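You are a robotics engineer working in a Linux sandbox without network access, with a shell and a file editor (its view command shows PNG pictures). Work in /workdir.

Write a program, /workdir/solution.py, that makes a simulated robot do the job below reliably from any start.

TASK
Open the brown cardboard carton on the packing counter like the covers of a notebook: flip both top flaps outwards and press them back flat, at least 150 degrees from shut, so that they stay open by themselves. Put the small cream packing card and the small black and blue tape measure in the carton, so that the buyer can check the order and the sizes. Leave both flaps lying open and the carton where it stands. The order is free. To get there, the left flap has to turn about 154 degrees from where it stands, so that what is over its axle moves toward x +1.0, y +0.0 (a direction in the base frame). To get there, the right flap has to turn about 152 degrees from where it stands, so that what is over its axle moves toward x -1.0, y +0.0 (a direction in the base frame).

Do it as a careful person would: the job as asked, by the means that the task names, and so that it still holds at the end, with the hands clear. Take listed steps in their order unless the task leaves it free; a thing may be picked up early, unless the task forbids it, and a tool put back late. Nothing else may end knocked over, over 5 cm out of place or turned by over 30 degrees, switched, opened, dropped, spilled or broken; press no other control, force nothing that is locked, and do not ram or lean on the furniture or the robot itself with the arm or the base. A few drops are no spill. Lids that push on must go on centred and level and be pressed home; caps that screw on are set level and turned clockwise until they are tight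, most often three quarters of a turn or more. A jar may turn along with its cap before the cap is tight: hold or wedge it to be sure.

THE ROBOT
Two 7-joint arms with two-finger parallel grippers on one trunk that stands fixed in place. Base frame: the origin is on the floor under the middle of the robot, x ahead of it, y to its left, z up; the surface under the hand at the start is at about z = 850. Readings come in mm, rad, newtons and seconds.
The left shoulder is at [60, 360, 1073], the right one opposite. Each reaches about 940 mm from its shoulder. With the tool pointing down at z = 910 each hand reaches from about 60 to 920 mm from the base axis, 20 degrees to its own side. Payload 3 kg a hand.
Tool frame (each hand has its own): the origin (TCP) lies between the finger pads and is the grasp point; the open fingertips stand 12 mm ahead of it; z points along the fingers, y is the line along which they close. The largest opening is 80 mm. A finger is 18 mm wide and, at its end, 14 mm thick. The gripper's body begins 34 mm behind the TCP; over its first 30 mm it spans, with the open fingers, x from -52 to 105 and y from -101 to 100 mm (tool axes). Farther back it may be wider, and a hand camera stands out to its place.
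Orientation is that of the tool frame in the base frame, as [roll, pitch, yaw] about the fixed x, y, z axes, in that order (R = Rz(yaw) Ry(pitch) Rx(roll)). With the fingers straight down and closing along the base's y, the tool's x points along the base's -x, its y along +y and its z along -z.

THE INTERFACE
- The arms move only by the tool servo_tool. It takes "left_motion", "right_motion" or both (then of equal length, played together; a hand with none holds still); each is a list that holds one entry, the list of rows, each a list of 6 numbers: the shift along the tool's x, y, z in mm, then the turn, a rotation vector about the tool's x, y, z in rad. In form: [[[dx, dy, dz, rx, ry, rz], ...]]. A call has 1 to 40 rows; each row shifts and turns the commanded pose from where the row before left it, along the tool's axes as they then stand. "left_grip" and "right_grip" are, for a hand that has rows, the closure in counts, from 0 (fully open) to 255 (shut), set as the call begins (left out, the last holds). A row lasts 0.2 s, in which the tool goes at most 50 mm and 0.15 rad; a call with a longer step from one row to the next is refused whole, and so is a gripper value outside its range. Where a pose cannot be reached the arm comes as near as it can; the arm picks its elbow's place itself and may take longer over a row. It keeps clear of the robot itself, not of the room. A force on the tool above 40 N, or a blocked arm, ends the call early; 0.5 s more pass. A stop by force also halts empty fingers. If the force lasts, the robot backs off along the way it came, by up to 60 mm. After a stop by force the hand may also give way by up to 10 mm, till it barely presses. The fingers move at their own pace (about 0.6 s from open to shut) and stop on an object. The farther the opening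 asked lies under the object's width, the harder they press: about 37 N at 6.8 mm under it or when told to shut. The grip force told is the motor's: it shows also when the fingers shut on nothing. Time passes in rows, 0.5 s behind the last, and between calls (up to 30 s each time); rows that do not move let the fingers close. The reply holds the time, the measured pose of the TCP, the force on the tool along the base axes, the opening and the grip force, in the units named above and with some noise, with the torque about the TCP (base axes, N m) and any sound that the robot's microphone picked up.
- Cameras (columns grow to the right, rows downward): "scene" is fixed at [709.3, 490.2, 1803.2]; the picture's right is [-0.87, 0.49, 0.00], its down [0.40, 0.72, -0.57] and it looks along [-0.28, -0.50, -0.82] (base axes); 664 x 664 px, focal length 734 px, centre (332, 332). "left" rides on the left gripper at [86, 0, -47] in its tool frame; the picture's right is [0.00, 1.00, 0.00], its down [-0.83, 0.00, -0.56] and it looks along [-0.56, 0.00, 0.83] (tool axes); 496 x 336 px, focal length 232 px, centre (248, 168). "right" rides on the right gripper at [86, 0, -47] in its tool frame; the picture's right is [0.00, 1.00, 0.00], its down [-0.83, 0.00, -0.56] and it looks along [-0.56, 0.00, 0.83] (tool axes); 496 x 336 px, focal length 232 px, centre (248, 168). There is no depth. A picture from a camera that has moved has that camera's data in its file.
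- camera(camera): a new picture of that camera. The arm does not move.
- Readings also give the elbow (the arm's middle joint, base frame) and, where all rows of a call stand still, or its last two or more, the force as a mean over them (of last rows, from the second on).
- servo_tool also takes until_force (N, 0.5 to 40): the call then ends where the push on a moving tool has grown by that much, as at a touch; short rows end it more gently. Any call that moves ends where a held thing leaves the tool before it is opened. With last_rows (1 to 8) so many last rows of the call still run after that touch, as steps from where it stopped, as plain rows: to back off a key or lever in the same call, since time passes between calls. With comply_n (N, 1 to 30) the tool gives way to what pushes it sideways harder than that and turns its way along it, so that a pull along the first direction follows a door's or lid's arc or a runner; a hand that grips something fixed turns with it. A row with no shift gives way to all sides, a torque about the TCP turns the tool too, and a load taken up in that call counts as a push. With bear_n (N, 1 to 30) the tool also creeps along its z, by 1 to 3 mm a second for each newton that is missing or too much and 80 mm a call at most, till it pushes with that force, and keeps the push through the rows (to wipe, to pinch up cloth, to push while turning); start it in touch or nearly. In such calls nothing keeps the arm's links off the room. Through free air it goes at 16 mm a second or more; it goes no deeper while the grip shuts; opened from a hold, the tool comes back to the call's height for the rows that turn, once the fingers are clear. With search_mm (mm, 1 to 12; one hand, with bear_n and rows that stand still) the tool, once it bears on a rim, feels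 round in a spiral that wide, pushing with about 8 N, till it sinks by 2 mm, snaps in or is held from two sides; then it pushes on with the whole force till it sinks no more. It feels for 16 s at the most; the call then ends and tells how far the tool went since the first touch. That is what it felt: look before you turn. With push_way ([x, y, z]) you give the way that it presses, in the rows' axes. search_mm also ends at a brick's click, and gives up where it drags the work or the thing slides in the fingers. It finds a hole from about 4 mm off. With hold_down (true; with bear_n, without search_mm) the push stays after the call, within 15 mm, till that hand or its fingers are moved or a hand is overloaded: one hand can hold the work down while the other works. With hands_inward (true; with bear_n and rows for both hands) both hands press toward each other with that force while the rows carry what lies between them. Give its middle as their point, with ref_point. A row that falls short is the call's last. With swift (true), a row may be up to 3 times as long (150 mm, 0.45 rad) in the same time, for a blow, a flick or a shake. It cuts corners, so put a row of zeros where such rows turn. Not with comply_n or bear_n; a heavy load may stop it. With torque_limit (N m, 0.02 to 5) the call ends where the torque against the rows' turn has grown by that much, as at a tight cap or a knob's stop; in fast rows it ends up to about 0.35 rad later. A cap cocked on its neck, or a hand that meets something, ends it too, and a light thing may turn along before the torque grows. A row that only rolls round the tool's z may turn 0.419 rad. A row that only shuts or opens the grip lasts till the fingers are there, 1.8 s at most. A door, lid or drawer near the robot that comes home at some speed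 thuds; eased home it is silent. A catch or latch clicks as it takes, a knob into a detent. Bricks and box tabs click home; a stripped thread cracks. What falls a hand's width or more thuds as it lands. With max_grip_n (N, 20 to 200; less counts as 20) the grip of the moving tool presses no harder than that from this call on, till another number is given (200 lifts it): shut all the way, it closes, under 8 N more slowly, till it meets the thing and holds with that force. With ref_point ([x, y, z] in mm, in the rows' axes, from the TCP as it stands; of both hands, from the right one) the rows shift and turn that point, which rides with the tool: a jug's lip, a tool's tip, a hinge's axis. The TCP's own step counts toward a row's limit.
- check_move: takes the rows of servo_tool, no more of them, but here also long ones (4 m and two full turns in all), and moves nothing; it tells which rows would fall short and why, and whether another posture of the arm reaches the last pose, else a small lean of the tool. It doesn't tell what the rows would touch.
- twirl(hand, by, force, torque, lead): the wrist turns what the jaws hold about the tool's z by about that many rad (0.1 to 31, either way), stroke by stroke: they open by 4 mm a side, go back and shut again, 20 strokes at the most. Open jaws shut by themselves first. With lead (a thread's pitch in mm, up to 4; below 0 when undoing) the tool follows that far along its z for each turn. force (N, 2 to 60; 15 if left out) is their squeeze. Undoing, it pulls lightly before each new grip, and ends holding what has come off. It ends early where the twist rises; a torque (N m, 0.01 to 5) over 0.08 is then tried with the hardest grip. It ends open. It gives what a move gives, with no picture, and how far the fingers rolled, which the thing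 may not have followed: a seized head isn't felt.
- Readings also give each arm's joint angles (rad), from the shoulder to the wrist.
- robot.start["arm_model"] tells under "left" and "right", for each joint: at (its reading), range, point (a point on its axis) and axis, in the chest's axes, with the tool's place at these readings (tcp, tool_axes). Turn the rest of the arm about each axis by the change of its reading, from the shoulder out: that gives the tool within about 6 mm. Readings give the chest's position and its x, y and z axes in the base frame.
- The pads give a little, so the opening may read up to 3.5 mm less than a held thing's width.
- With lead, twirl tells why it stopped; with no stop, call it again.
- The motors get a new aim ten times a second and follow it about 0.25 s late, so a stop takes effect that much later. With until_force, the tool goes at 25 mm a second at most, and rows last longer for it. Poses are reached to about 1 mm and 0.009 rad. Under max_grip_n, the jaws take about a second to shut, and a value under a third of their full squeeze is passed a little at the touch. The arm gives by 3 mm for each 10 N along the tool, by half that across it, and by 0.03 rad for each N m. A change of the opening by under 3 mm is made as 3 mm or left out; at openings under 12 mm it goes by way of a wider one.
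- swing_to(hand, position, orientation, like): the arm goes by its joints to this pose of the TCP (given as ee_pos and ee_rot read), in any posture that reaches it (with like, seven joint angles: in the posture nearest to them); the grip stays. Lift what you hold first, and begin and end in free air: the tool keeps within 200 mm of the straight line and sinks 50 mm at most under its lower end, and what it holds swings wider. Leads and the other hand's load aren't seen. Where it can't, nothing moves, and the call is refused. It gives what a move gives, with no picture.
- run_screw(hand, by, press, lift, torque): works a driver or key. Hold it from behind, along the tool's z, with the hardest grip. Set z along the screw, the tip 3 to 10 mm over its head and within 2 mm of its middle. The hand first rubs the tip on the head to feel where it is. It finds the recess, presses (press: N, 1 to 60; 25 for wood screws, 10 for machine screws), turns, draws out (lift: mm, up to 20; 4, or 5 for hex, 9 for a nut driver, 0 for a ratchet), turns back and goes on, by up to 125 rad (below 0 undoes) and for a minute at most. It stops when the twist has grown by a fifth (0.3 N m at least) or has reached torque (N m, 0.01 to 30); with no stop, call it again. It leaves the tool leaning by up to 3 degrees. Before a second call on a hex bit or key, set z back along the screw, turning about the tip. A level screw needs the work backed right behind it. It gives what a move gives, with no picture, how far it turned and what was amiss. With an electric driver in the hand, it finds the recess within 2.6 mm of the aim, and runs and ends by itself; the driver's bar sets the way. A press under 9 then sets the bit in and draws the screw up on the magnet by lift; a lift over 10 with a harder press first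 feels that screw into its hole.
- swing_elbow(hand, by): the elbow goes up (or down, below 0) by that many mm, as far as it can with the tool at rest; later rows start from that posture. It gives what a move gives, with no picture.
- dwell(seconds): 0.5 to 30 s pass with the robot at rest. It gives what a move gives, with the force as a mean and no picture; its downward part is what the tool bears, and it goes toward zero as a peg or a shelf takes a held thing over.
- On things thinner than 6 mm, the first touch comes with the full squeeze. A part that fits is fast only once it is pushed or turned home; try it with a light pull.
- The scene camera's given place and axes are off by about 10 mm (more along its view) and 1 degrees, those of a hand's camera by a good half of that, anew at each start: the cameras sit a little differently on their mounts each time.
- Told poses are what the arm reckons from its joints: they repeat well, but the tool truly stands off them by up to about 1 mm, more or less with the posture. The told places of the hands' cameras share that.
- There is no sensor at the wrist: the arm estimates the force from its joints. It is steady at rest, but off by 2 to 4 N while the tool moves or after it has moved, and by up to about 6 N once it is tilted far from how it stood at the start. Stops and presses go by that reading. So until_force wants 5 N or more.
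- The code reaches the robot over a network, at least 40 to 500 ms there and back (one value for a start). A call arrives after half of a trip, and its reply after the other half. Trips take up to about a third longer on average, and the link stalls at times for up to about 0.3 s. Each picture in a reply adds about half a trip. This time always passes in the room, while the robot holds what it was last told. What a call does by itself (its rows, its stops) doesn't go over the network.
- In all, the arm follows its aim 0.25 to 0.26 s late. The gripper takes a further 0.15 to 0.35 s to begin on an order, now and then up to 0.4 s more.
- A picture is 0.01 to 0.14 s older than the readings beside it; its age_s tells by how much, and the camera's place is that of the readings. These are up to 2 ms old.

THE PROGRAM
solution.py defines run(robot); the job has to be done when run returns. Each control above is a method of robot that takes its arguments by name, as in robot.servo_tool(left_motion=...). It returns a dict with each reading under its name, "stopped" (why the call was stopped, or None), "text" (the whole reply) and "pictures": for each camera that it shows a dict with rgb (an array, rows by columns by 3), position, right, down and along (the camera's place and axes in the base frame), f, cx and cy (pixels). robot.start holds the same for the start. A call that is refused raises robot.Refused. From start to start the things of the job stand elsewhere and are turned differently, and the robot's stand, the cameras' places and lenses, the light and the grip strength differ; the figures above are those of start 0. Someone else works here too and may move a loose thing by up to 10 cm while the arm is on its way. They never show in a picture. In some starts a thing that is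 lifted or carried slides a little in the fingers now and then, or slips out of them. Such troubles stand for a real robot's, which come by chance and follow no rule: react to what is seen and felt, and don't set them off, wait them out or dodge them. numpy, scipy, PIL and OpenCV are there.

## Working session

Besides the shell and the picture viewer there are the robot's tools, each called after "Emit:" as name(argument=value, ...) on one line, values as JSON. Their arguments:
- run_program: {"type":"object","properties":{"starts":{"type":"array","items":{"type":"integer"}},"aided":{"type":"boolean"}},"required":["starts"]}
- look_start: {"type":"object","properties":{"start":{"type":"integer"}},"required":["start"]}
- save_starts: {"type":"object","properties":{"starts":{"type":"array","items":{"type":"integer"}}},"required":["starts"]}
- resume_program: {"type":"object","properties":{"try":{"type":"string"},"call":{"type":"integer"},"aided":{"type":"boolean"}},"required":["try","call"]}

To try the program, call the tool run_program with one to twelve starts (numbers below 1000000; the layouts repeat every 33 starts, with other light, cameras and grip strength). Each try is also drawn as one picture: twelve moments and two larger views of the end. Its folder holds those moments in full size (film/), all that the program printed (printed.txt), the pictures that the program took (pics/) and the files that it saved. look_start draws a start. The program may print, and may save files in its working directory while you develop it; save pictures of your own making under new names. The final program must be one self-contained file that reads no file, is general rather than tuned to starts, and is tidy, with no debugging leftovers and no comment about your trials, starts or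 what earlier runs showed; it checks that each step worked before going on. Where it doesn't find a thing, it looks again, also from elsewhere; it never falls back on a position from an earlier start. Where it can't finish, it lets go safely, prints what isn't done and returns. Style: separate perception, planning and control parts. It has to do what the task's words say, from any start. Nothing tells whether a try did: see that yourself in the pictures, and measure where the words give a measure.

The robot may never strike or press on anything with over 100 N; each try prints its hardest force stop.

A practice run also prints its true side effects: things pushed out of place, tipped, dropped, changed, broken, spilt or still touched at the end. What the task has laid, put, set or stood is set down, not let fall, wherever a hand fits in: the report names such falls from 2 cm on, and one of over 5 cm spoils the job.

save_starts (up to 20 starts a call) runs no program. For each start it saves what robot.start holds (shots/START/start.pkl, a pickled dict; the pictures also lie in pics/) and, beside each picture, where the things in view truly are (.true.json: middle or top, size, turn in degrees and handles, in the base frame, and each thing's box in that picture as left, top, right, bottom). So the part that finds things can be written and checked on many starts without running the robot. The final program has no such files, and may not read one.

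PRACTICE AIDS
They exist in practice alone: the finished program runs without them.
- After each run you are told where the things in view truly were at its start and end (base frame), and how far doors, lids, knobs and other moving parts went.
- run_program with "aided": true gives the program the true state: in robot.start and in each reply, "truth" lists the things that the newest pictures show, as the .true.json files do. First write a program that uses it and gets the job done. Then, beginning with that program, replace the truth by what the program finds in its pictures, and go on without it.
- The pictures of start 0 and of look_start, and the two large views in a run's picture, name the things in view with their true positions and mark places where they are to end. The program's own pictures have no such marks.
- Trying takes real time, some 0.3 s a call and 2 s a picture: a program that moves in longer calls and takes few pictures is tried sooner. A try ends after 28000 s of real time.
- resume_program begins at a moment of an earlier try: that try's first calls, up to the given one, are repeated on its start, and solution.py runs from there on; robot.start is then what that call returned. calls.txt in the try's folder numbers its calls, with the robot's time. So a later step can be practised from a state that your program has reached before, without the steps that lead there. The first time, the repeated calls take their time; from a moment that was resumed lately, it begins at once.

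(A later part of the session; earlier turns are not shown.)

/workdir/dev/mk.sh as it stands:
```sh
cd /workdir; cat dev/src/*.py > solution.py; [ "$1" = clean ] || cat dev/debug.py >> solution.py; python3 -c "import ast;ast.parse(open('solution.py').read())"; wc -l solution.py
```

```bash
cd /workdir; cat dev/src/20_plan.py
```

```text
# ======================================================================================
# Planning
# ======================================================================================

WRIST_REACH = (205.0, 715.0)    # how near to its shoulder, and how far from it, an arm takes its wrist
WRIST_BEHIND, WRIST_ASIDE = 210.0, 88.0     # of the TCP and of the tool's axis
HOPELESS = 3000.0               # the price of a step for which there is no plan
HOOK_LEAN, FLAT_LEAN = deg(20), deg(45)     # of the fingers, as they hook a flap and as they press it flat
SWING_LEANS = deg([45, 34, 25])             # as they swing it; the lesser ones spare the arm's reach
BOTTLE_SHIFT = 44.0             # at the most, so that it still stands in its place
SLIDE = 35.0                    # how far the tape measure may slide down in the fingers, and still be held
SLOT_GAP = 5.0                  # under it, where it is expected to touch down in an end of the carton
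ON_THE_SHIRTS = 200.0           # the cost of putting it where it sticks out, and has to be taken up again
OVERHANG = 31.0                 # of the card, over the counter's edge
NEAR_EDGE = 55.0                # from that edge to the middle of a card that is still safe to turn
SCOOP_SKEWS = deg([30, 40, 46, 50, -30, -40, -46])
SCOOP_TILT = deg(35)
SCOOP_DEPTH, HELD_DEPTH = 12.0, 8.0     # of the TCP beyond the card's edge: aimed at, and once it is gripped
SCOOP_OFFSET = 26.0             # of the TCP from the card's middle, toward the wrist
STAND_PLACE, STAND_GAP = 155.0, 2.0     # of the card as it is let go: along the carton, and over its floor
STAND_TILT = deg(85)
WIPE_BEYOND = 8.0               # how far within a flap's hinge a card that lies on it is drawn


class Plan(NamedTuple):
    """Legs of poses for one hand. The first leg is the one pose where it waits, clear of everything."""
    hand: str
    legs: list
    opening: float
    cost: float
    room: float
    goal: object = None

    @property
    def start(self):
        return self.legs[0][0]

    @property
    def path(self):
        return [pose for leg in self.legs for pose in leg]


def leaning(way, lean):
    """Tool axes with the camera toward `way` and the fingers pointing down and, by `lean`, that way too."""
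    return frame(way * np.sin(lean) - UP * np.cos(lean), way)


def tool_pose(point, axes, tool_point):
    """The pose that puts this point of the tool at that point of the room."""
    return Pose(point - axes @ np.array(tool_point, float), axes)


def camera_pose(position, target, yaw):
    """The pose from which the hand's camera looks at a spot of the counter, the picture's top toward `yaw`."""
    position = np.array(position, float)
    along = unit(at_height(target, TOP) - position)
    return tool_pose(position, frame(along, np.cross(-heading(yaw), along)) @ CAMERA_AXES.T, CAMERA_PLACE)


def watch_poses(x, y):
    """Where the hands wait, out of each other's way, and see a carton that stands at x, y."""
    return {hand: camera_pose((min(x - 130, 480), y + side * 370, 1340), (x + 30, y + side * 60), deg(180 - side * 55))
            for hand, side in zip(HANDS, (1, -1))}


def watch_pose_on(hand, carton, point):
    """The pose that turns a waiting hand's camera to a point over the carton."""
    eye = watch_poses(carton.x, carton.y)[hand].placed(CAMERA_PLACE)
    target = eye + (point - eye) * (eye[2] - TOP) / (eye[2] - point[2])
    return camera_pose(eye, target, deg(125 if hand == "left" else 235))


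def first_poses():
    return {"left": camera_pose((400, 170, 1340), (600, 140), np.pi),
            "right": camera_pose((400, -360, 1330), (560, -290), np.pi)}


def survey_poses(x, y, number):
    """Pairs of poses that show the whole counter round a carton at x, y; each number gives other ones."""
    shift = number * np.array([-20.0, 45.0 * (-1) ** number, -10.0])
    table = (((530, 110, 120, 150, 155), (530, -430, 40, -370, 210)),
             ((540, 380, 120, 260, 205), (540, -150, 110, -170, 165)),
             ((380, 330, 60, 260, 175), (380, -170, 60, -120, 195)))
    return [{hand: camera_pose(np.array([place_x, y + place_y, 1325]) + shift, (x + aim_x, y + aim_y), deg(yaw))
             for hand, (place_x, place_y, aim_x, aim_y, yaw) in zip(HANDS, row)} for row in table] + [watch_poses(x, y)]


def spot_pose(spot, middle_y, number):
    """A pose for the hand on its side that shows a spot amid the picture; each number gives another one."""
    place = np.array([np.clip(spot[0], 400, 520), spot[1], 1290]) + 80 * heading(number * deg(120))
    return {"left" if spot[1] > middle_y else "right": camera_pose(place, spot, np.pi)}


def hand_boxes(opening):
    """The hand as boxes in its tool frame, each as its low and its high corner: the body, and the fingers."""
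    body = [((-20, -100, -70), (20, 100, -34)), ((-25, -101, -118), (25, 101, -70)), ((-32, -60, -118), (32, 60, -65)),
            ((-54, -17, -89), (-20, 17, -53)), ((20, -10, -90), (76, 10, -62)), ((76, -15, -85), (113, 15, -45)),
            ((-78, 12, -168), (-12, 78, -102)), ((-45, -45, -160), (45, 45, -100)), ((-55, -55, -310), (55, 55, -160))]
    finger = np.array([((-9, 0, -6), (9, 15, TIP)), ((-9, 3, -14), (9, 21, -6)), ((-11, 8, -34), (11, 26, -14))])
    finger = finger + [0, opening / 2, 0]
    return np.array(body, float), np.concatenate([finger, np.sort(finger * [1, -1, 1], axis=1)])


@cache
def hand_corners(opening):
    return np.array([list(itertools.product(*box.T)) for box in np.concatenate(hand_boxes(opening))])


def obstacles(scene, carton=True, tape=True, bottle=True):
    parts = [scene.clutter]
    if bottle and scene.bottle:
        parts.append(scene.bottle.points())
    if carton:
        parts.append(scene.carton.points())
    if tape and scene.known("tape"):
        parts.append(scene.tape.hull())
    return np.concatenate(parts)


def clearance(scene, points, path, opening, load=None):
    """The least distance along a path, up to 40 mm, of the hand and its load from the points and the furniture."""
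    body, fingers = hand_boxes(opening)
    boxes = np.concatenate([body, fingers] + ([[(load.min(0), load.max(0))]] if load is not None else []))
    corners = np.concatenate([list(itertools.product(*box.T)) for box in body])
    least = 40.0
    for pose in path[:1] + in_steps(path, 25.0, 0.2):
        local = pose.local(points)
        local = local[np.all((local > boxes[:, 0].min(0) - least) & (local < boxes[:, 1].max(0) + least), axis=1)]
        gaps = np.maximum(boxes[:, :1] - local, local - boxes[:, 1:])
        distances = np.linalg.norm(np.maximum(gaps, 0), axis=2) + np.minimum(gaps.max(2), 0)
        x, _, z = (pose.position + corners @ pose.axes.T).T
        counter = np.maximum(scene.edge - x, z - TOP)
        handles = np.maximum(scene.edge - HANDLE_DEPTH - x, z - HANDLE_TOP)
        least = min(distances.min(initial=least), counter.min(), handles.min(), scene.wall - x.max())
        if least < 0:
            break
    return least


def arch(start, goal, least_height, long_way):
    """The way from one pose to another that crosses at this height at least, turning the short or the long way."""
    begin, end = (at_height(pose.position, max(pose.position[2], least_height)) for pose in (start, goal))
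    twist = start.turn_to(goal)
    roll = -np.sign(twist[2]) * 2 * np.pi * long_way * UP
    return [Pose(begin + part * (end - begin), start.axes @ turn(part * twist) @ turn(part * roll))
            for part in np.linspace(0, 1, 5)] + [goal]


def routes(scene, start, goal, opening, load=None):
    """Ways to a pose that clear whatever lies between: for each way of turning, the roomiest and the lowest."""
    if start.distance(goal) < 40:
        yield [goal]
        return
    room = partial(clearance, scene, obstacles(scene), opening=opening, load=load)
    at_start, at_goal = (min(25.0, room([pose]) - 2) for pose in (start, goal))
    for long_way in (False, True):
        ways, merits = [], []
        for rise in (0, 40, 90, 150, 220, 300):
            route = arch(start, goal, min(start.position[2], goal.position[2]) + rise, long_way)
            up, across, down = (min(room(part), 25.0) for part in ([start, route[0]], route[:-1], route[-2:]))
            if up >= min(at_start, 4) and across >= min(at_start, at_goal) and down >= at_goal:
                ways.append(route)
                merits.append(up + across - rise / 30)
                if across == 25:
                    break
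        if ways:
            yield from (ways[index] for index in sorted({0, np.argmax(merits)}, reverse=True))


def aloft(pose, shoulder):
    """The pose raised above all things, and drawn in if it is far from the shoulder."""
    rise, outward = max(0, 1200 - pose.position[2]), at_height(pose.position - shoulder, 0)
    return pose.shifted(rise * UP - np.clip(np.linalg.norm(outward) - 450, 0, rise) * unit(outward))


def wrist_distance(pose, shoulder):
    x, y, z = pose.local(shoulder)
    return np.hypot(z + WRIST_BEHIND, np.hypot(x, y) - WRIST_ASIDE)


def twist_from_rest(pose, shoulder):
    """About how far the last joint stands from the middle of its range, for a tool that points down."""
    return abs(yaw_between(turn(np.pi / 4 * UP) @ (pose.position - shoulder), -pose.axes[:, 0]))


def price(scene, plan):
    """A plan's own cost, raised for an arm near the end of its reach and for little room."""
    if plan.room <= 0:
        return np.inf
    reach = [wrist_distance(pose, scene.shoulders[plan.hand]) for pose in plan.path]
    beyond = max(WRIST_REACH[0] - min(reach), max(reach) - WRIST_REACH[1])
    strain = 1.5 * max(0, beyond + 40) + 20 * max(0, beyond)
    return plan.cost + strain + 3 * max(0, 20 - plan.room) + 30 * max(0, 6 - plan.room)


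def best_price(scene, plans):
    return min([HOPELESS] + [price(scene, plan) for plan in plans])


def ranked(scene, plans, hands_at, failed):
    """The plans that leave room for the hand, the most promising first; one that has failed is less so."""
    def rank(plan):
        failures = sum(plan.hand == other.hand and plan.start.distance(other.start) < 12 for other in failed)
        return price(scene, plan) + 0.05 * hands_at[plan.hand].distance(plan.start) + 40 * failures

    return sorted((plan for plan in plans if plan.room > 0), key=rank)


def bottle_goal(scene):
    """A place close by where the bottle is out of the flaps' way, or as nearly so as can be; None if it may stay."""
    bottle, points = scene.bottle, obstacles(scene, carton=False, bottle=False)

    def cost(place):
        gap = scene.carton.sweep_gap(place.middle) - BOTTLE_RADIUS
        room = np.linalg.norm((points - place.middle)[:, :2], axis=1).min(initial=scene.wall - place.x) - BOTTLE_RADIUS
        shift = np.linalg.norm(place.middle - bottle.middle)
        return shift + 3 * max(0, 10 - gap) + 6 * max(0, -gap) + 3 * max(0, 8 - room)

    if not bottle or scene.carton.sweep_gap(bottle.middle) > BOTTLE_RADIUS:
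        return None
    return min((Bottle(*(bottle.middle + shift * heading(yaw))[:2])
                for shift in np.linspace(12, BOTTLE_SHIFT, 12) for yaw in deg(np.arange(0, 360, 10))), key=cost)


def bottle_hinders(scene):
    """Whether the bottle has yet to go to its goal, for a flap that is still to be opened."""
    if not scene.bottle_goal:
        return False
    across, _ = scene.carton.local(scene.bottle.middle)
    astray = np.linalg.norm(scene.bottle.middle - scene.bottle_goal.middle)
    return astray > SAME_PLACE and scene.carton.angle(across) < FLAP_OPEN


def bottle_moves(scene):
    """Take the bottle by its cap from the front, lift it just clear of the counter, and stand it at its goal."""
    bottle, goal, points = scene.bottle, scene.bottle_goal, obstacles(scene, bottle=False)
    for hand, swing, lean in itertools.product(HANDS, deg([0, 25, -25]), deg([60, 45, 75])):
        way = heading(yaw_between(AHEAD, bottle.middle - scene.shoulders[hand]) + swing)
        grasp = Pose(bottle.middle, leaning(way, lean))
        down, back = grasp.shifted(goal.middle - bottle.middle), -70 * grasp.axes[:, 2]
        over = [grasp.shifted(7 * UP), down.shifted(7 * UP)]
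        legs = [[grasp.shifted(back)], [grasp], over, [down], [down.shifted(back)]]
        room = clearance(scene, points, [pose for leg in legs for pose in leg], WIDE)
        yield Plan(hand, legs, WIDE, 40 * abs(swing) + 40 * abs(lean - deg(55)), room, goal)


def flap_legs(carton, side, offset, swing_lean):
    """Wait above a flap's free edge, dip beside it, hook under it, swing it over, press it flat, and leave.

    The poses are those of the shut fingertips' leading edge, out from the hinge and up. Once the flap
    is hooked, that edge keeps to the flap's own circle till the flap is steep enough to slide on it.
    """
    way, angle = side * carton.across, max(carton.angle(side), deg(1))

    def pose(out, up, lean):
        point = carton.point(side * HALF_WIDTH, offset, HINGE + up) + out * way
        return tool_pose(point, leaning(way, lean), (FINGER_HALF_WIDTH, 0, TIP))

    def polar(radius, bearing):
        return np.array([-radius * np.cos(bearing), radius * np.sin(bearing)])

    if angle < deg(30):
        out, underside = polar(FLAP_WIDTH, angle) - [0, BOARD / 2]
        heel = 2 * FINGER_HALF_WIDTH * np.sin(HOOK_LEAN)
        beside_flap = carton.angle(-side) < deg(30)
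        up = max(underside - 8, BOARD / 2 + heel) if beside_flap else SHIRTS - HINGE + heel
        dip, hook = (out - 9, up), (out + (underside - up) * np.tan(HOOK_LEAN) + 3, up)
    else:
        dip, hook = polar(FLAP_WIDTH + 8, angle - deg(20)), polar(80, angle - deg(20))
    radius, first = np.hypot(*hook), np.arctan2(hook[1], -hook[0])
    turned = np.array([part for part in (3, 6, 10, 15, 20, 26, *range(35, 170, 12)) if first + deg(part) < deg(153)])
    radii = radius - np.maximum(np.interp(turned, (0, 10, 25, 45, 90), (0, 0.5, 4, 12, radius - 80)), 0)
    leans = np.minimum(np.interp(turned, (0, 30), (HOOK_LEAN, FLAT_LEAN)),
                       np.interp(turned, (70, 110), (swing_lean, FLAT_LEAN)))
    swing = [pose(*polar(r, first + deg(part)), lean) for r, part, lean in zip(radii, turned, leans)]
    wait = pose(dip[0], dip[1] + 125, swing_lean - deg(15))
    down, flat = pose(*dip, HOOK_LEAN), pose(75, 29, FLAT_LEAN)
    return [[wait], [down.shifted(35 * UP)], [down], [pose(*hook, HOOK_LEAN)], swing, [flat], [flat.shifted(90 * UP)]]


def flap_plans(scene, side):
    points = obstacles(scene, carton=False)
    for offset, lean in itertools.product((0, -35, 35, -70, 70, -105, 105, -135, 135), SWING_LEANS):
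        legs = flap_legs(scene.carton, side, offset, lean)
        room = clearance(scene, points, [pose for leg in legs for pose in leg], SHUT)
        for hand in HANDS:
            cost = 0.3 * abs(offset) + max(0, abs(offset) - 105) + 130 * (FLAT_LEAN - lean)
            yield Plan(hand, legs, SHUT, cost + 30 * twist_from_rest(legs[0][0], scene.shoulders[hand]), room)
< truncated lines 289-293 >
...ape=False)
    if tape.upright:
        grips = [(0, TAPE_THICKNESS, height, 2 * (height - 46)) for height in (46, 52, 58, 63)]
        grips += [(1, TAPE_LENGTH, height, 4 * (height - 42)) for height in (42, 46, 50)]
    else:
        grips = [(0, TAPE_HEIGHT, 17, 0), (1, TAPE_LENGTH, 17, 40)]
    for (quarter, width, height, cost), half, lean in itertools.product(grips, (0, 1), deg([0, 12, 20, -20, 35, 50])):
        axes = leaning(heading(tape.yaw + quarter * np.pi / 2 + half * np.pi), lean)
        grasp, opening = Pose(at_height(tape.middle, tape.level + height), axes), min(WIDE, width + 22)
        legs = [[grasp.shifted(-75 * axes[:, 2])], [grasp]]
        room = clearance(scene, points, [legs[0][0], grasp], opening)
        for hand in HANDS:
            twist = twist_from_rest(grasp, scene.shoulders[hand])
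            yield Plan(hand, legs, opening, cost + 60 * abs(lean) + 15 * twist, room)


def end_costs(scene):
    """The ends of the open carton that the tape measure may take, and what each adds to the card's cost."""
    if min(scene.carton.angle(-1), scene.carton.angle(1)) < FLAP_OPEN:
        return {}
    if scene.packed("card"):
        return dict.fromkeys(scene.free_ends("card"), 0.0)
    places = list(card_places(scene, "right", scooped_card(SCOOP_SKEWS[1]), 1))
    return {end: best_price(scene, (plan for plan in places if end * scene.carton.local(plan.goal.middle)[1] < 0))
            - best_price(scene, places) for end in (-1, 1)}


def tape_on_shirts(scene, side, end, quarter):
    carton, tape = scene.carton, scene.tape
    depth = (TAPE_THICKNESS if tape.upright else TAPE_HEIGHT, TAPE_LENGTH)[quarter % 2]
    x, y, _ = carton.point(side * 56, end * (SHIRTS_HALF_LENGTH - 18 - depth / 2), 0)
    return replace(tape, x=x, y=y, yaw=carton.yaw + quarter * np.pi / 2, level=SHIRTS)


def corner_costs(scene):
    """The open corners of the carton, and what the tape measure adds to the other steps' cost if it rests there."""
    carton, costs = scene.carton, {}
    for side, end in itertools.product((-1, 1), (-1, 1)):
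        if carton.angle(side) > deg(120):
            after = replace(scene, tape=tape_on_shirts(scene, side, end, 1), unseen=set())
            on_card = scene.packed("card") and scene.card.gaps(after.tape.hull()).min() < 10
            flap = best_price(after, flap_plans(after, -side)) if carton.angle(-side) < FLAP_OPEN else 0
            costs[side, end] = ON_THE_SHIRTS + 200 * on_card + flap
    return costs


def tape_slots(scene, pick, ends):
    """Stand the tape measure on the carton's floor, between the shirts and an end wall.

    The fingers fit in there only if they hold it by its ends. It passes the rim at a distance, and the shirts too.
    """
    carton, tape, grasp = scene.carton, scene.tape, pick.legs[1][0]
    if not tape.upright or pick.opening < WIDE:
        return
    points = np.concatenate([obstacles(scene, tape=False), carton.shirts()])
    for (end, extra), half in itertools.product(ends.items(), (0, 1)):
        x, y, _ = carton.point(0, end * END_PLACE, 0)
        goal = replace(tape, x=x, y=y, yaw=carton.yaw + half * np.pi, level=FLOOR)
        down, inward = grasp.carried(tape, goal).shifted(SLOT_GAP * UP), -end * carton.along
        above, rim, shirts = (down.shifted((z - FLOOR - SLOT_GAP) * UP + shift * inward)
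                              for z, shift in ((RIM + SLIDE + 20, 5), (RIM - 3, 5), (SHIRTS - 3, 0)))
        legs = [[above], [rim, shirts, down.shifted(SLIDE * UP)], [down], [above]]
        cost = extra + 0.1 * grasp.distance(down) + 15 * twist_from_rest(down, scene.shoulders[pick.hand])
        yield Plan(pick.hand, legs, WIDE, cost, clearance(scene, points, [above, down], WIDE), goal)


def tape_rests(scene, pick, corners):
    """Put the tape measure on the shirts, in a corner of the carton."""
    points, grasp = obstacles(scene, tape=False), pick.legs[1][0]
    for ((side, end), extra), quarter in itertools.product(corners.items(), range(4)):
        goal = tape_on_shirts(scene, side, end, quarter)
        down = grasp.carried(scene.tape, goal)
        near = down.shifted(SLIDE * UP)
        legs = [[near.shifted(35 * UP)], [near], [down], [down.shifted(-70 * down.axes[:, 2])]]
        cost = extra + 0.2 * grasp.distance(down) + 15 * twist_from_rest(down, scene.shoulders[pick.hand])
        room = clearance(scene, points, [legs[0][0], down], pick.opening)
        yield Plan(pick.hand, legs, pick.opening, cost, room, goal)


def tape_picks(scene, to_stow=False):
    """The grasps, each dearer by what it then costs its hand to put the tape measure in, or to stow it in an end."""
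    ends, corners = end_costs(scene), {} if to_stow else corner_costs(scene)
    for grasp in tape_grasps(scene):
        if price(scene, grasp) < HOPELESS:
            extra = best_price(scene, tape_slots(scene, grasp, ends))
            if extra > ON_THE_SHIRTS:
                extra = min(extra, best_price(scene, tape_rests(scene, grasp, corners)))
            if extra < HOPELESS:
                yield grasp._replace(cost=grasp.cost + extra)


def flaps_before_tape(scene, sides):
    """Which of these flaps to open before the tape measure is taken, and in what order.

    An open flap may cover it on the counter; in the carton it may be in the way of opening the other.
    """
    def total(order):
        state, cost = scene, 0.0
        for side in order:
            cost += best_price(state, flap_plans(state, side))
            state = replace(state, carton=state.carton.with_angle(side, FLAP_FLAT))
            gap = np.linalg.norm((patch(state.carton.flap(side)) - scene.tape.middle)[:, :2], axis=1).min()
            cost += max(0, 180 - gap)
        return cost + best_price(state, tape_picks(state))

    orders = [order for count in range(len(sides) // 2, 3) for order in itertools.permutations(sides, count)]
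    return min(orders, key=total)


def card_track(scene, goal):
    """The places through which to slide the card to its goal, and the room that it has on that way."""
    card, points = scene.card, np.concatenate([obstacles(scene), scene.marks])
    points = points[(points[:, 2] < TOP + 40) & (card.gaps(points) > 4) & (card.gaps(points) < 400)]

    def room(track):
        return min(replace(b, x=x, y=y).gaps(points).min(initial=30.0) for a, b in zip([card] + track, track)
                   for x, y in np.linspace((a.x, a.y), (b.x, b.y), 12)[1:])

    halfway = (card.x + goal.x) / 2
    tracks = [[goal], [replace(goal, x=card.x), goal], [replace(goal, x=halfway, y=card.y), goal]]
    return max(((track, room(track)) for track in tracks), key=lambda way: min(way[1], 12))


def card_strokes(scene, goal, hand):
    """Press on the card with both fingertips, and draw it toward its goal.

    It goes over the edge only if it lies square, under fingers that are wide apart on its far part.
    The other holds are for getting it out of a tight place.
    """
    card, points = scene.card, obstacles(scene)
    goal = replace(goal, yaw=card.yaw + np.clip(goal.yaw - card.yaw, -deg(45), deg(45)))
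    near_edge = replace(goal, x=max(goal.x, scene.edge + NEAR_EDGE))
    kinds = [(WIDE, goal if abs(card.yaw) < deg(12) else near_edge, [(24, 0, 0, 0), (10, 0, 0, 28)])]
    if np.linalg.norm(card.middle - near_edge.middle) > 30 and card.x > scene.edge + NEAR_EDGE - 10:
        kinds.append((26.0, near_edge, [(0, aside, twist, 140 + 30 * abs(twist))
                                        for aside in (0, 30, -30) for twist in deg(np.arange(-135, 136, 45))]))
    for opening, end, holds in kinds:
        track, _ = card_track(scene, end)
        for (back, aside, twist, cost), lean in itertools.product(holds, deg([30, 15, 0, -15])):
            spot = card.middle + back * heading(card.yaw) + aside * heading(card.yaw + np.pi / 2) + 4 * UP
            lowest = (-np.sign(lean) * FINGER_HALF_WIDTH, 0, TIP)
            touch = tool_pose(spot, leaning(-heading(card.yaw + twist), lean), lowest)
            slide = [touch.carried(card, place) for place in track]
            legs = [[touch.shifted(100 * UP)], [touch], slide, [slide[-1].shifted(100 * UP)]]
            room = clearance(scene, points, [legs[0][0], touch] + slide, opening)
            yield Plan(hand, legs, opening, cost + 60 * abs(lean - deg(30)), room, end)


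def card_grip(yaw, tilt, skew, facing):
    """Tool axes for a card that slopes down by `tilt` toward `yaw`.

    Within its plane, the fingers point `skew` to the left of that; the camera is on their left (`facing` 1) or right.
    """
    level = frame(heading(yaw + skew), heading(yaw + skew + facing * np.pi / 2))
    return turn(tilt * heading(yaw + np.pi / 2)) @ level


def card_scoops(scene, card, hands=HANDS):
    """Bring the lower finger under the card's overhang, lift it a little, and (once gripped) take it over the counter.

    The hand comes from the side where there is no room for it between the counter and the shoulder.
    """
    points, inward, along = obstacles(scene), heading(card.yaw), heading(card.yaw + np.pi / 2)
    slope = turn(SCOOP_TILT * along) @ inward
    for skew, (rise, far) in itertools.product(SCOOP_SKEWS, ((90, 100), (150, 70))):
        aside = -np.sign(skew) * along
        rim = card.middle - CARD_WIDTH / 2 * inward + SCOOP_OFFSET * aside
        touch = Pose(rim + WIDE / 2 * np.cross(slope, along) + SCOOP_DEPTH * slope,
                     card_grip(card.yaw, SCOOP_TILT, skew, np.sign(skew)))
        under, back = touch.shifted(-7 * UP), 15 * aside - 34 * inward
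        legs = [[under.shifted(back + 70 * UP + 15 * aside)], [under.shifted(back), under], [touch.shifted(14 * UP)],
                [touch.shifted(z * UP + x * inward) for z, x in ((30, 6), (rise - 20, 30), (rise, far))]]
        held = legs[2] + legs[3] + [legs[3][-1].shifted(100 * UP)]
        room = min(clearance(scene, points, legs[0] + legs[1] + legs[2], WIDE),
                   clearance(scene, points, held, SHUT, scooped_card(skew)))
        for hand in hands:
            yield Plan(hand, legs, WIDE, 200 * (hand == "left") + 20 * (skew < 0) + 0.3 * rise, room, (card, skew))


def slide_cost(scene, goal):
    """The cost of little room on the way to a goal: for the card, and for the hand in its first and last stroke."""
    _, room = card_track(scene, goal)
    if room < -15 or not any(stroke.room > 0 for stroke in card_strokes(scene, goal, "right")):
        return HOPELESS
    nearly_there = replace(scene, card=replace(goal, x=scene.edge + NEAR_EDGE))
    hand_room = max(stroke.room for stroke in card_strokes(nearly_there, goal, "right"))
    return 3 * max(0, 15 - room) + 30 * max(0, 3 - room) + 20 * max(0, 8 - hand_room)


def card_stations(scene):
    """Places along the counter's edge to which the card can be slid, and from which it can be scooped up."""
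    for shift in np.arange(-216, 217, 18):
        goal = Card(scene.edge + CARD_WIDTH / 2 - OVERHANG, scene.card.y + shift, 0.0, TOP)
        already_there = shift == 0 and scene.card.x < scene.edge + CARD_WIDTH / 2
        cost = -60 if already_there else 0.2 * abs(shift) + slide_cost(scene, goal)
        for plan in card_scoops(scene, goal) if cost < HOPELESS else ():
            yield plan._replace(cost=plan.cost + cost)


def scooped_card(skew):
    """Where the card's corners are in the tool frame, once it is scooped up."""
    middle = (CARD_WIDTH / 2 - HELD_DEPTH) * AHEAD + np.sign(skew) * SCOOP_OFFSET * LEFT
    return rectangle(middle, CARD_WIDTH / 2 * AHEAD, CARD_LENGTH / 2 * LEFT) @ card_grip(0.0, 0.0, skew, np.sign(skew))


def card_shows(scene, hand, skew):
    """Hold the card over the carton, its face toward the other hand's camera."""
    spot = scene.carton.point(-30, 0, 1060)
    for shift, swing in itertools.product((0, 50), deg([0, 20, -20])):
        position = spot - shift * unit(at_height(spot - scene.shoulders[hand], 0))
        yaw = yaw_between(AHEAD, position - scene.shoulders[hand]) + np.sign(skew) * swing
        pose = Pose(position, card_grip(yaw, SCOOP_TILT, skew, np.sign(skew)))
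        room = clearance(scene, obstacles(scene), [pose], SHUT, scooped_card(skew))
        yield Plan(hand, [[pose]], SHUT, 0.2 * shift + 40 * abs(swing), room)


def card_places(scene, hand, held, facing):
    """Stand the held card on the carton's floor, between the shirts and an end wall, and leave it leaning on that wall.

    On the soft shirts, an edge of it would dig in or spring away.
    """
    carton = scene.carton
    points = np.concatenate([obstacles(scene), carton.shirts()])
    for end, inward, across in itertools.product(scene.free_ends("tape"), (True, False), (0, -30, 30)):
        yaw = carton.yaw + end * (-1 if inward else 1) * np.pi / 2
        spot = carton.point(across, end * STAND_PLACE, 0)
        for skew in deg(np.arange(-60, 61, 4)):
            axes = card_grip(yaw, STAND_TILT, skew, facing)
            corners = held @ axes.T
            middle = corners.mean(0)
            height = middle[2] - corners[:, 2].min()
            place = spot - (middle @ carton.across) * carton.across
            down = Pose(at_height(place, FLOOR + STAND_GAP - corners[:, 2].min()), axes)
            if down.position[2] < SHIRTS or height > CARD_LENGTH / 2 + 4:
                continue
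            legs = [[down.shifted(110 * UP)], [down], [down.shifted(100 * UP)]]
            room = clearance(scene, points, [legs[0][0], down], SHUT)
            cost = 2 * height + 15 * max(0, height - 49) + 60 * (not inward) + 0.3 * abs(across)
            cost += 20 * twist_from_rest(down, scene.shoulders[hand])
            yield Plan(hand, legs, AJAR, cost, room, Card(*spot[:2], carton.yaw + np.pi / 2, FLOOR))


def card_wipes(scene):
    """Press on the outermost part of a card that lies on a flap, and draw it over the hinge onto the shirts."""
    carton, card = scene.carton, scene.card
    side, face = np.sign(carton.local(card.middle)[0]), patch(card.hull(), 2.0)
    outs = side * carton.local(face)[:, 0] - HALF_WIDTH
    spot, inward = face[outs > outs.max() - 14].mean(0), -side * carton.across
    hinge = spot + max(0, side * carton.local(spot)[0] - HALF_WIDTH) * inward
    shift = (outs.max() + WIPE_BEYOND) * inward
    goal = replace(card, x=card.x + shift[0], y=card.y + shift[1])
    spots = (carton.draped(spot) + 4 * UP, at_height(hinge, HINGE + 5), at_height(spot + shift, HINGE + 2))
    points = obstacles(scene, carton=False)
    for way, lean in itertools.product((inward, -inward), deg([15, 30, 45])):
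        track = [tool_pose(point, leaning(way, lean), (-FINGER_HALF_WIDTH, 0, TIP)) for point in spots]
        legs = [[track[0].shifted(100 * UP)], track[:1], track[1:], [track[-1].shifted(100 * UP)]]
        room = clearance(scene, points, [legs[0][0]] + track, SHUT)
        cost = 60 * abs(lean - deg(15 if way is inward else 35))
        for hand in HANDS:
            yield Plan(hand, legs, SHUT, cost + 30 * twist_from_rest(track[0], scene.shoulders[hand]), room, goal)
```

```bash
cd /workdir; sh dev/mk.sh
```

```text
2074 solution.py
```

Emit:
resume_program(try="068_start246", call=0, aided=true)

```text
refused: call: 1 to 149 in that try
```

Emit:
run_program(starts=[246], aided=true)

```text
start 246: the program ran to its end; ended at 311 s after 166 calls; force stops 0; side effects: none; picture: runs/069_start246/film.png
truly, at the start (base frame, mm): left flap middle [532.0, -50.0, 952.0], turned to 10.8 degrees (shut 0.0, open 170.0); right flap middle [408.0, -50.0, 954.0], turned to 12.9 degrees (shut 0.0, open 170.0); packing card middle [360.0, -470.0, 850.0], turned -90.0 degrees; unsealed red-marked Brivenn t-shirt carton middle [470.0, -50.0, 895.0], turned -180.0 degrees; tape measure middle [401.0, 196.0, 883.0], turned -120.0 degrees; lid middle [750.0, 50.0, 1060.0], turned -90.0 degrees; water bottle middle [750.0, 50.0, 956.0], turned -90.0 degrees; bagged t-shirt middle [468.0, -52.0, 917.0]; tumbler middle [750.0, 170.0, 896.0], turned -90.0 degrees; bagged t-shirt middle [469.0, -49.0, 892.0]; rubber stamp middle [530.0, -380.0, 889.0], turned -90.0 degrees; bagged t-shirt middle [470.0, -47.0, 867.0]; ink pad middle [710.0, -370.0, 858.0], turned -90.0 degrees; iron plug middle [835.0, 390.0, 1050.0], turned -90.0 degrees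; pen pot middle [760.0, 310.0, 899.0], turned -90.0 degrees; tape dispenser middle [760.0, -170.0, 886.0], turned -90.0 degrees
truly, at the end (base frame, mm): left flap middle [642.0, -47.0, 951.0], turned to 170.0 degrees (shut 0.0, open 170.0); right flap middle [291.0, -51.0, 951.0], turned to 170.0 degrees (shut 0.0, open 170.0); packing card middle [500.0, 117.0, 892.0], turned -170.0 degrees; unsealed red-marked Brivenn t-shirt carton middle [466.0, -49.0, 895.0], turned -179.0 degrees; tape measure middle [468.0, -213.0, 887.0], turned -179.0 degrees; rubber stamp middle [530.0, -380.0, 889.0], turned -90.0 degrees
truly, parts that move: left flap turns from 0 (shut) to 170 (open) degrees: 10.8 at the start, 10.8 to 170 on the way, 170 at the end; right flap turns from 0 (shut) to 170 (open) degrees: 12.9 at the start, -0 to 170 on the way, 170 at the end; cash box lid turns from 0 (shut) to 105 (open) degrees: -0 at the start, -0 to -0 on the way, -0 at the end; cash box key turns from 0 (shut) to 90 (open) degrees: 0 at the start, 0 to 0 on the way, 0 at the end; top packing counter drawer slides from 0 (shut) to 488 (open) mm: 0 at the start, 0 to 0 on the way, 0 at the end
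Done.
```

```bash
cd /workdir; cp dev/old/solution_067.py solution.py; tail -42 runs/069_start246/log.txt | cut -c1-260
```

```text
    plan right [ 217.4 -560.6  939.4] z [0.62, 0.65, -0.44] cost 27 room 9 open 80 0.9s
      #114 212.8 r 18 [ 217.6 -560.4  939.8] F [4.0, -2.3, 0.7] w 80.0 q [-0.4 -0.4 -1.2  2.8  0.5  1.2 -0.5] ez 1371.9 
    [33] find_card 1 [ 255.6 -504.   850.5] 0  err [-0.4  0.   0.5  0.4] 0.0s
      #116 218.3 r 14 [ 251.3 -529.9  869. ] F [3.5, -3.5, 0.6] w 80.0 q [ 0.3 -0.3 -1.7  2.9  0.7  1.1 -0.7] ez 1374.0 
      #117 220.1 r 5 [ 250.5 -531.3  891.1] F [3.5, -3.6, -0.3] w 80.0 q [-0.  -0.3 -1.4  2.9  0.7  1.1 -0.7] ez 1381.0 
      #118 222.2 r 3 [ 250.5 -531.2  891.2] F [3.4, -3.7, -0.2] w 0.0 q [-0.  -0.3 -1.4  2.9  0.7  1.1 -0.7] ez 1381.0 
      #119 223.3 r 2 [ 257.1 -530.3  906.5] F [3.5, -3.1, 0.5] w 0.4 q [-0.1 -0.4 -1.3  2.9  0.7  1.1 -0.6] ez 1378.0 
      #121 225.5 r 5 [ 351.4 -529.1  965.5] F [2.6, -3.5, 0.2] w 0.0 q [-0.  -0.4 -1.   2.8  0.9  1.  -0.4] ez 1377.0 
    plan right [ 438.4  -49.9 1060. ] z [0.08, 0.89, -0.44] cost 0 room 40 open 0 1.1s
      #123 231.4 r 25 [ 441.3  -50.5 1061.3] F [3.2, -4.9, -0.7] w 0.0 q [ 0.6 -0.3 -0.1  2.6  1.6  0.8 -0.2] ez 1399.0 
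      #124 232.9 l 4 [ 385.4  235.4 1320.1] F [-1.7, -2.0, 0.6] w 0.0 q [ 0.2 -0.6 -0.1  2.   0.5  1.8 -0.7] ez 1384.8 
    [34] held seen [ 475.7  -23.2 1031.7] 995.2 true ([472.0, -23.0, 1033.0], 996.0)
      check row 5: joint 5, 6 at its end (1 is at the shoulder); short by 11.0 mm and 0.14 rad; anothe
    plan right [ 485.4  104.6 1067.4] z [0.83, -0.06, -0.56] cost 178 room 11 open 13 2.2s
      #128 244.2 r 40 [ 483.1   96.3 1101.2] F [2.6, -2.9, 1.7] w 0.0 q [-0.8 -1.4  1.5  2.2  1.1  0.6 -2.7] ez 1149.0 
      #129 245.7 r 4 [ 484.6  104.6 1066.7] F [3.3, -2.2, 3.4] w 0.0 q [-0.8 -1.4  1.5  2.1  1.   0.6 -2.8] ez 1131.1 
      #130 250.7 r 8 [483.3 110.  979.3] F [3.2, -2.6, 0.8] w 0.0 q [-0.8 -1.4  1.7  2.1  1.1  0.5 -2.7] ez 1100.1 stopped in row 8 (right hand): the force on the tool changed by as much as was asked; the commanded pose now l
      #131 252.7 r 6 [ 485.5  104.  1065.7] F [3.3, -1.4, 0.6] w 0.0 q [-0.8 -1.4  1.5  2.1  1.   0.6 -2.8] ez 1129.0 
    plan right [ 438.4  -49.9 1060. ] z [0.08, 0.89, -0.44] cost 0 room 40 open 0 0.9s
      #133 260.5 r 22 [ 438.8  -49.7 1059.6] F [3.2, -3.0, 0.5] w 0.0 q [-1.   0.9  1.5  2.2 -2.8 -0.4 -2.7] ez 1266.1 
      #134 261.4 l 1 [ 385.   236.  1318.9] F [-2.1, -0.3, 0.6] w 0.0 q [ 0.2 -0.6 -0.1  2.   0.5  1.8 -0.7] ez 1384.9 
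    [35] held seen [ 472.6  -22.  1029.7] 992.3 true ([469.0, -22.0, 1031.0], 993.0)
    plan right [ 485.3  104.6 1068.5] z [0.83, -0.06, -0.56] cost 204 room 11 open 13 2.0s
      #137 267.5 r 22 [ 485.1  104.8 1068.8] F [2.4, -2.5, 2.1] w 0.0 q [-0.3  1.3  1.8  2.1 -2.2  1.9 -1.4] ez 1172.9 
      #138 272.6 r 8 [485.8 104.7 958. ] F [3.8, -1.7, 1.5] w 0.0 q [-0.2  1.4  1.6  2.2 -2.3  1.8 -1.3] ez 1138.2 
    card before [501.0, 100.0, 911.0] 85 [857.0, 965.0]
      #139 274.7 r 3 [485.8 104.7 958.3] F [3.7, -1.8, 1.7] w 13.3 q [-0.2  1.4  1.6  2.2 -2.3  1.8 -1.3] ez 1138.2 
    card after [500.0, 117.0, 892.0] 82 [854.0, 929.0]
      #140 277.2 r 7 [ 485.3  104.  1058.1] F [3.1, -2.2, 1.3] w 13.3 q [-0.3  1.3  1.7  2.1 -2.2  1.9 -1.4] ez 1169.0 
    card out [500.0, 117.0, 892.0] 82 [854.0, 929.0]
    [36] find_card 1 None 0.0s
      #143 280.1 l 6 [ 384.5  246.2 1294.8] F [0.3, -0.5, 0.8] w 0.0 q [ 0.2 -0.6  0.1  2.1  0.1  1.7 -0.7] ez 1381.0 
      #145 285.5 r 22 [ 382.1 -347.5 1292.3] F [0.2, 0.3, 0.4] w 13.3 q [-1.2  1.4  2.6  2.  -0.7  2.3  0.3] ez 1188.2 
      #146 291.4 r 0 [ 384.7 -347.  1294.1] F [0.0, -0.8, 1.3] w 13.3 q [ 0.7 -0.7 -0.4  2.1 -0.2  1.8 -0.6] ez 1359.0 
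      #147 293.2 r 3 [ 384.7 -346.9 1294.1] F [0.1, -0.7, 1.2] w 0.0 q [ 0.7 -0.7 -0.4  2.1 -0.2  1.8 -0.6] ez 1359.0 
take_stock
    [37] find_carton 2 [466.4 -49.4   0.5 168.9 169.2] err [ 0.4 -0.4 -0.5] true 170.0 170.0 0.1s
    [38] find_card 2 None 0.5s
    [39] find_bottle 2 [749.5  46.9] true ([750.0, 50.0, 956.0], 0) 0.0s
      #150 296.9 l 8 [ 511.1  160.  1207.5] F [0.1, -2.6, 0.5] w 0.0 q [0.1 0.1 0.2 1.6 0.3 1.9 0.3] ez 1380.1 
    [40] find_card 9 [501.  113.9 853.5] 90  err [  1.   -3.1 -38.5  -9.5] 0.1s
END {'all': 163, 'servo_tool': 87, 'camera': 51, 'check_move': 27, 'swing_to': 1} 742s
```

```bash
cd /workdir; sh dev/mk.sh clean; cmp solution.py dev/old/solution_067.py && echo same; grep -n "dev only\|open(\|pickle\|truth" solution.py
```

```text
1981 solution.py
same
```

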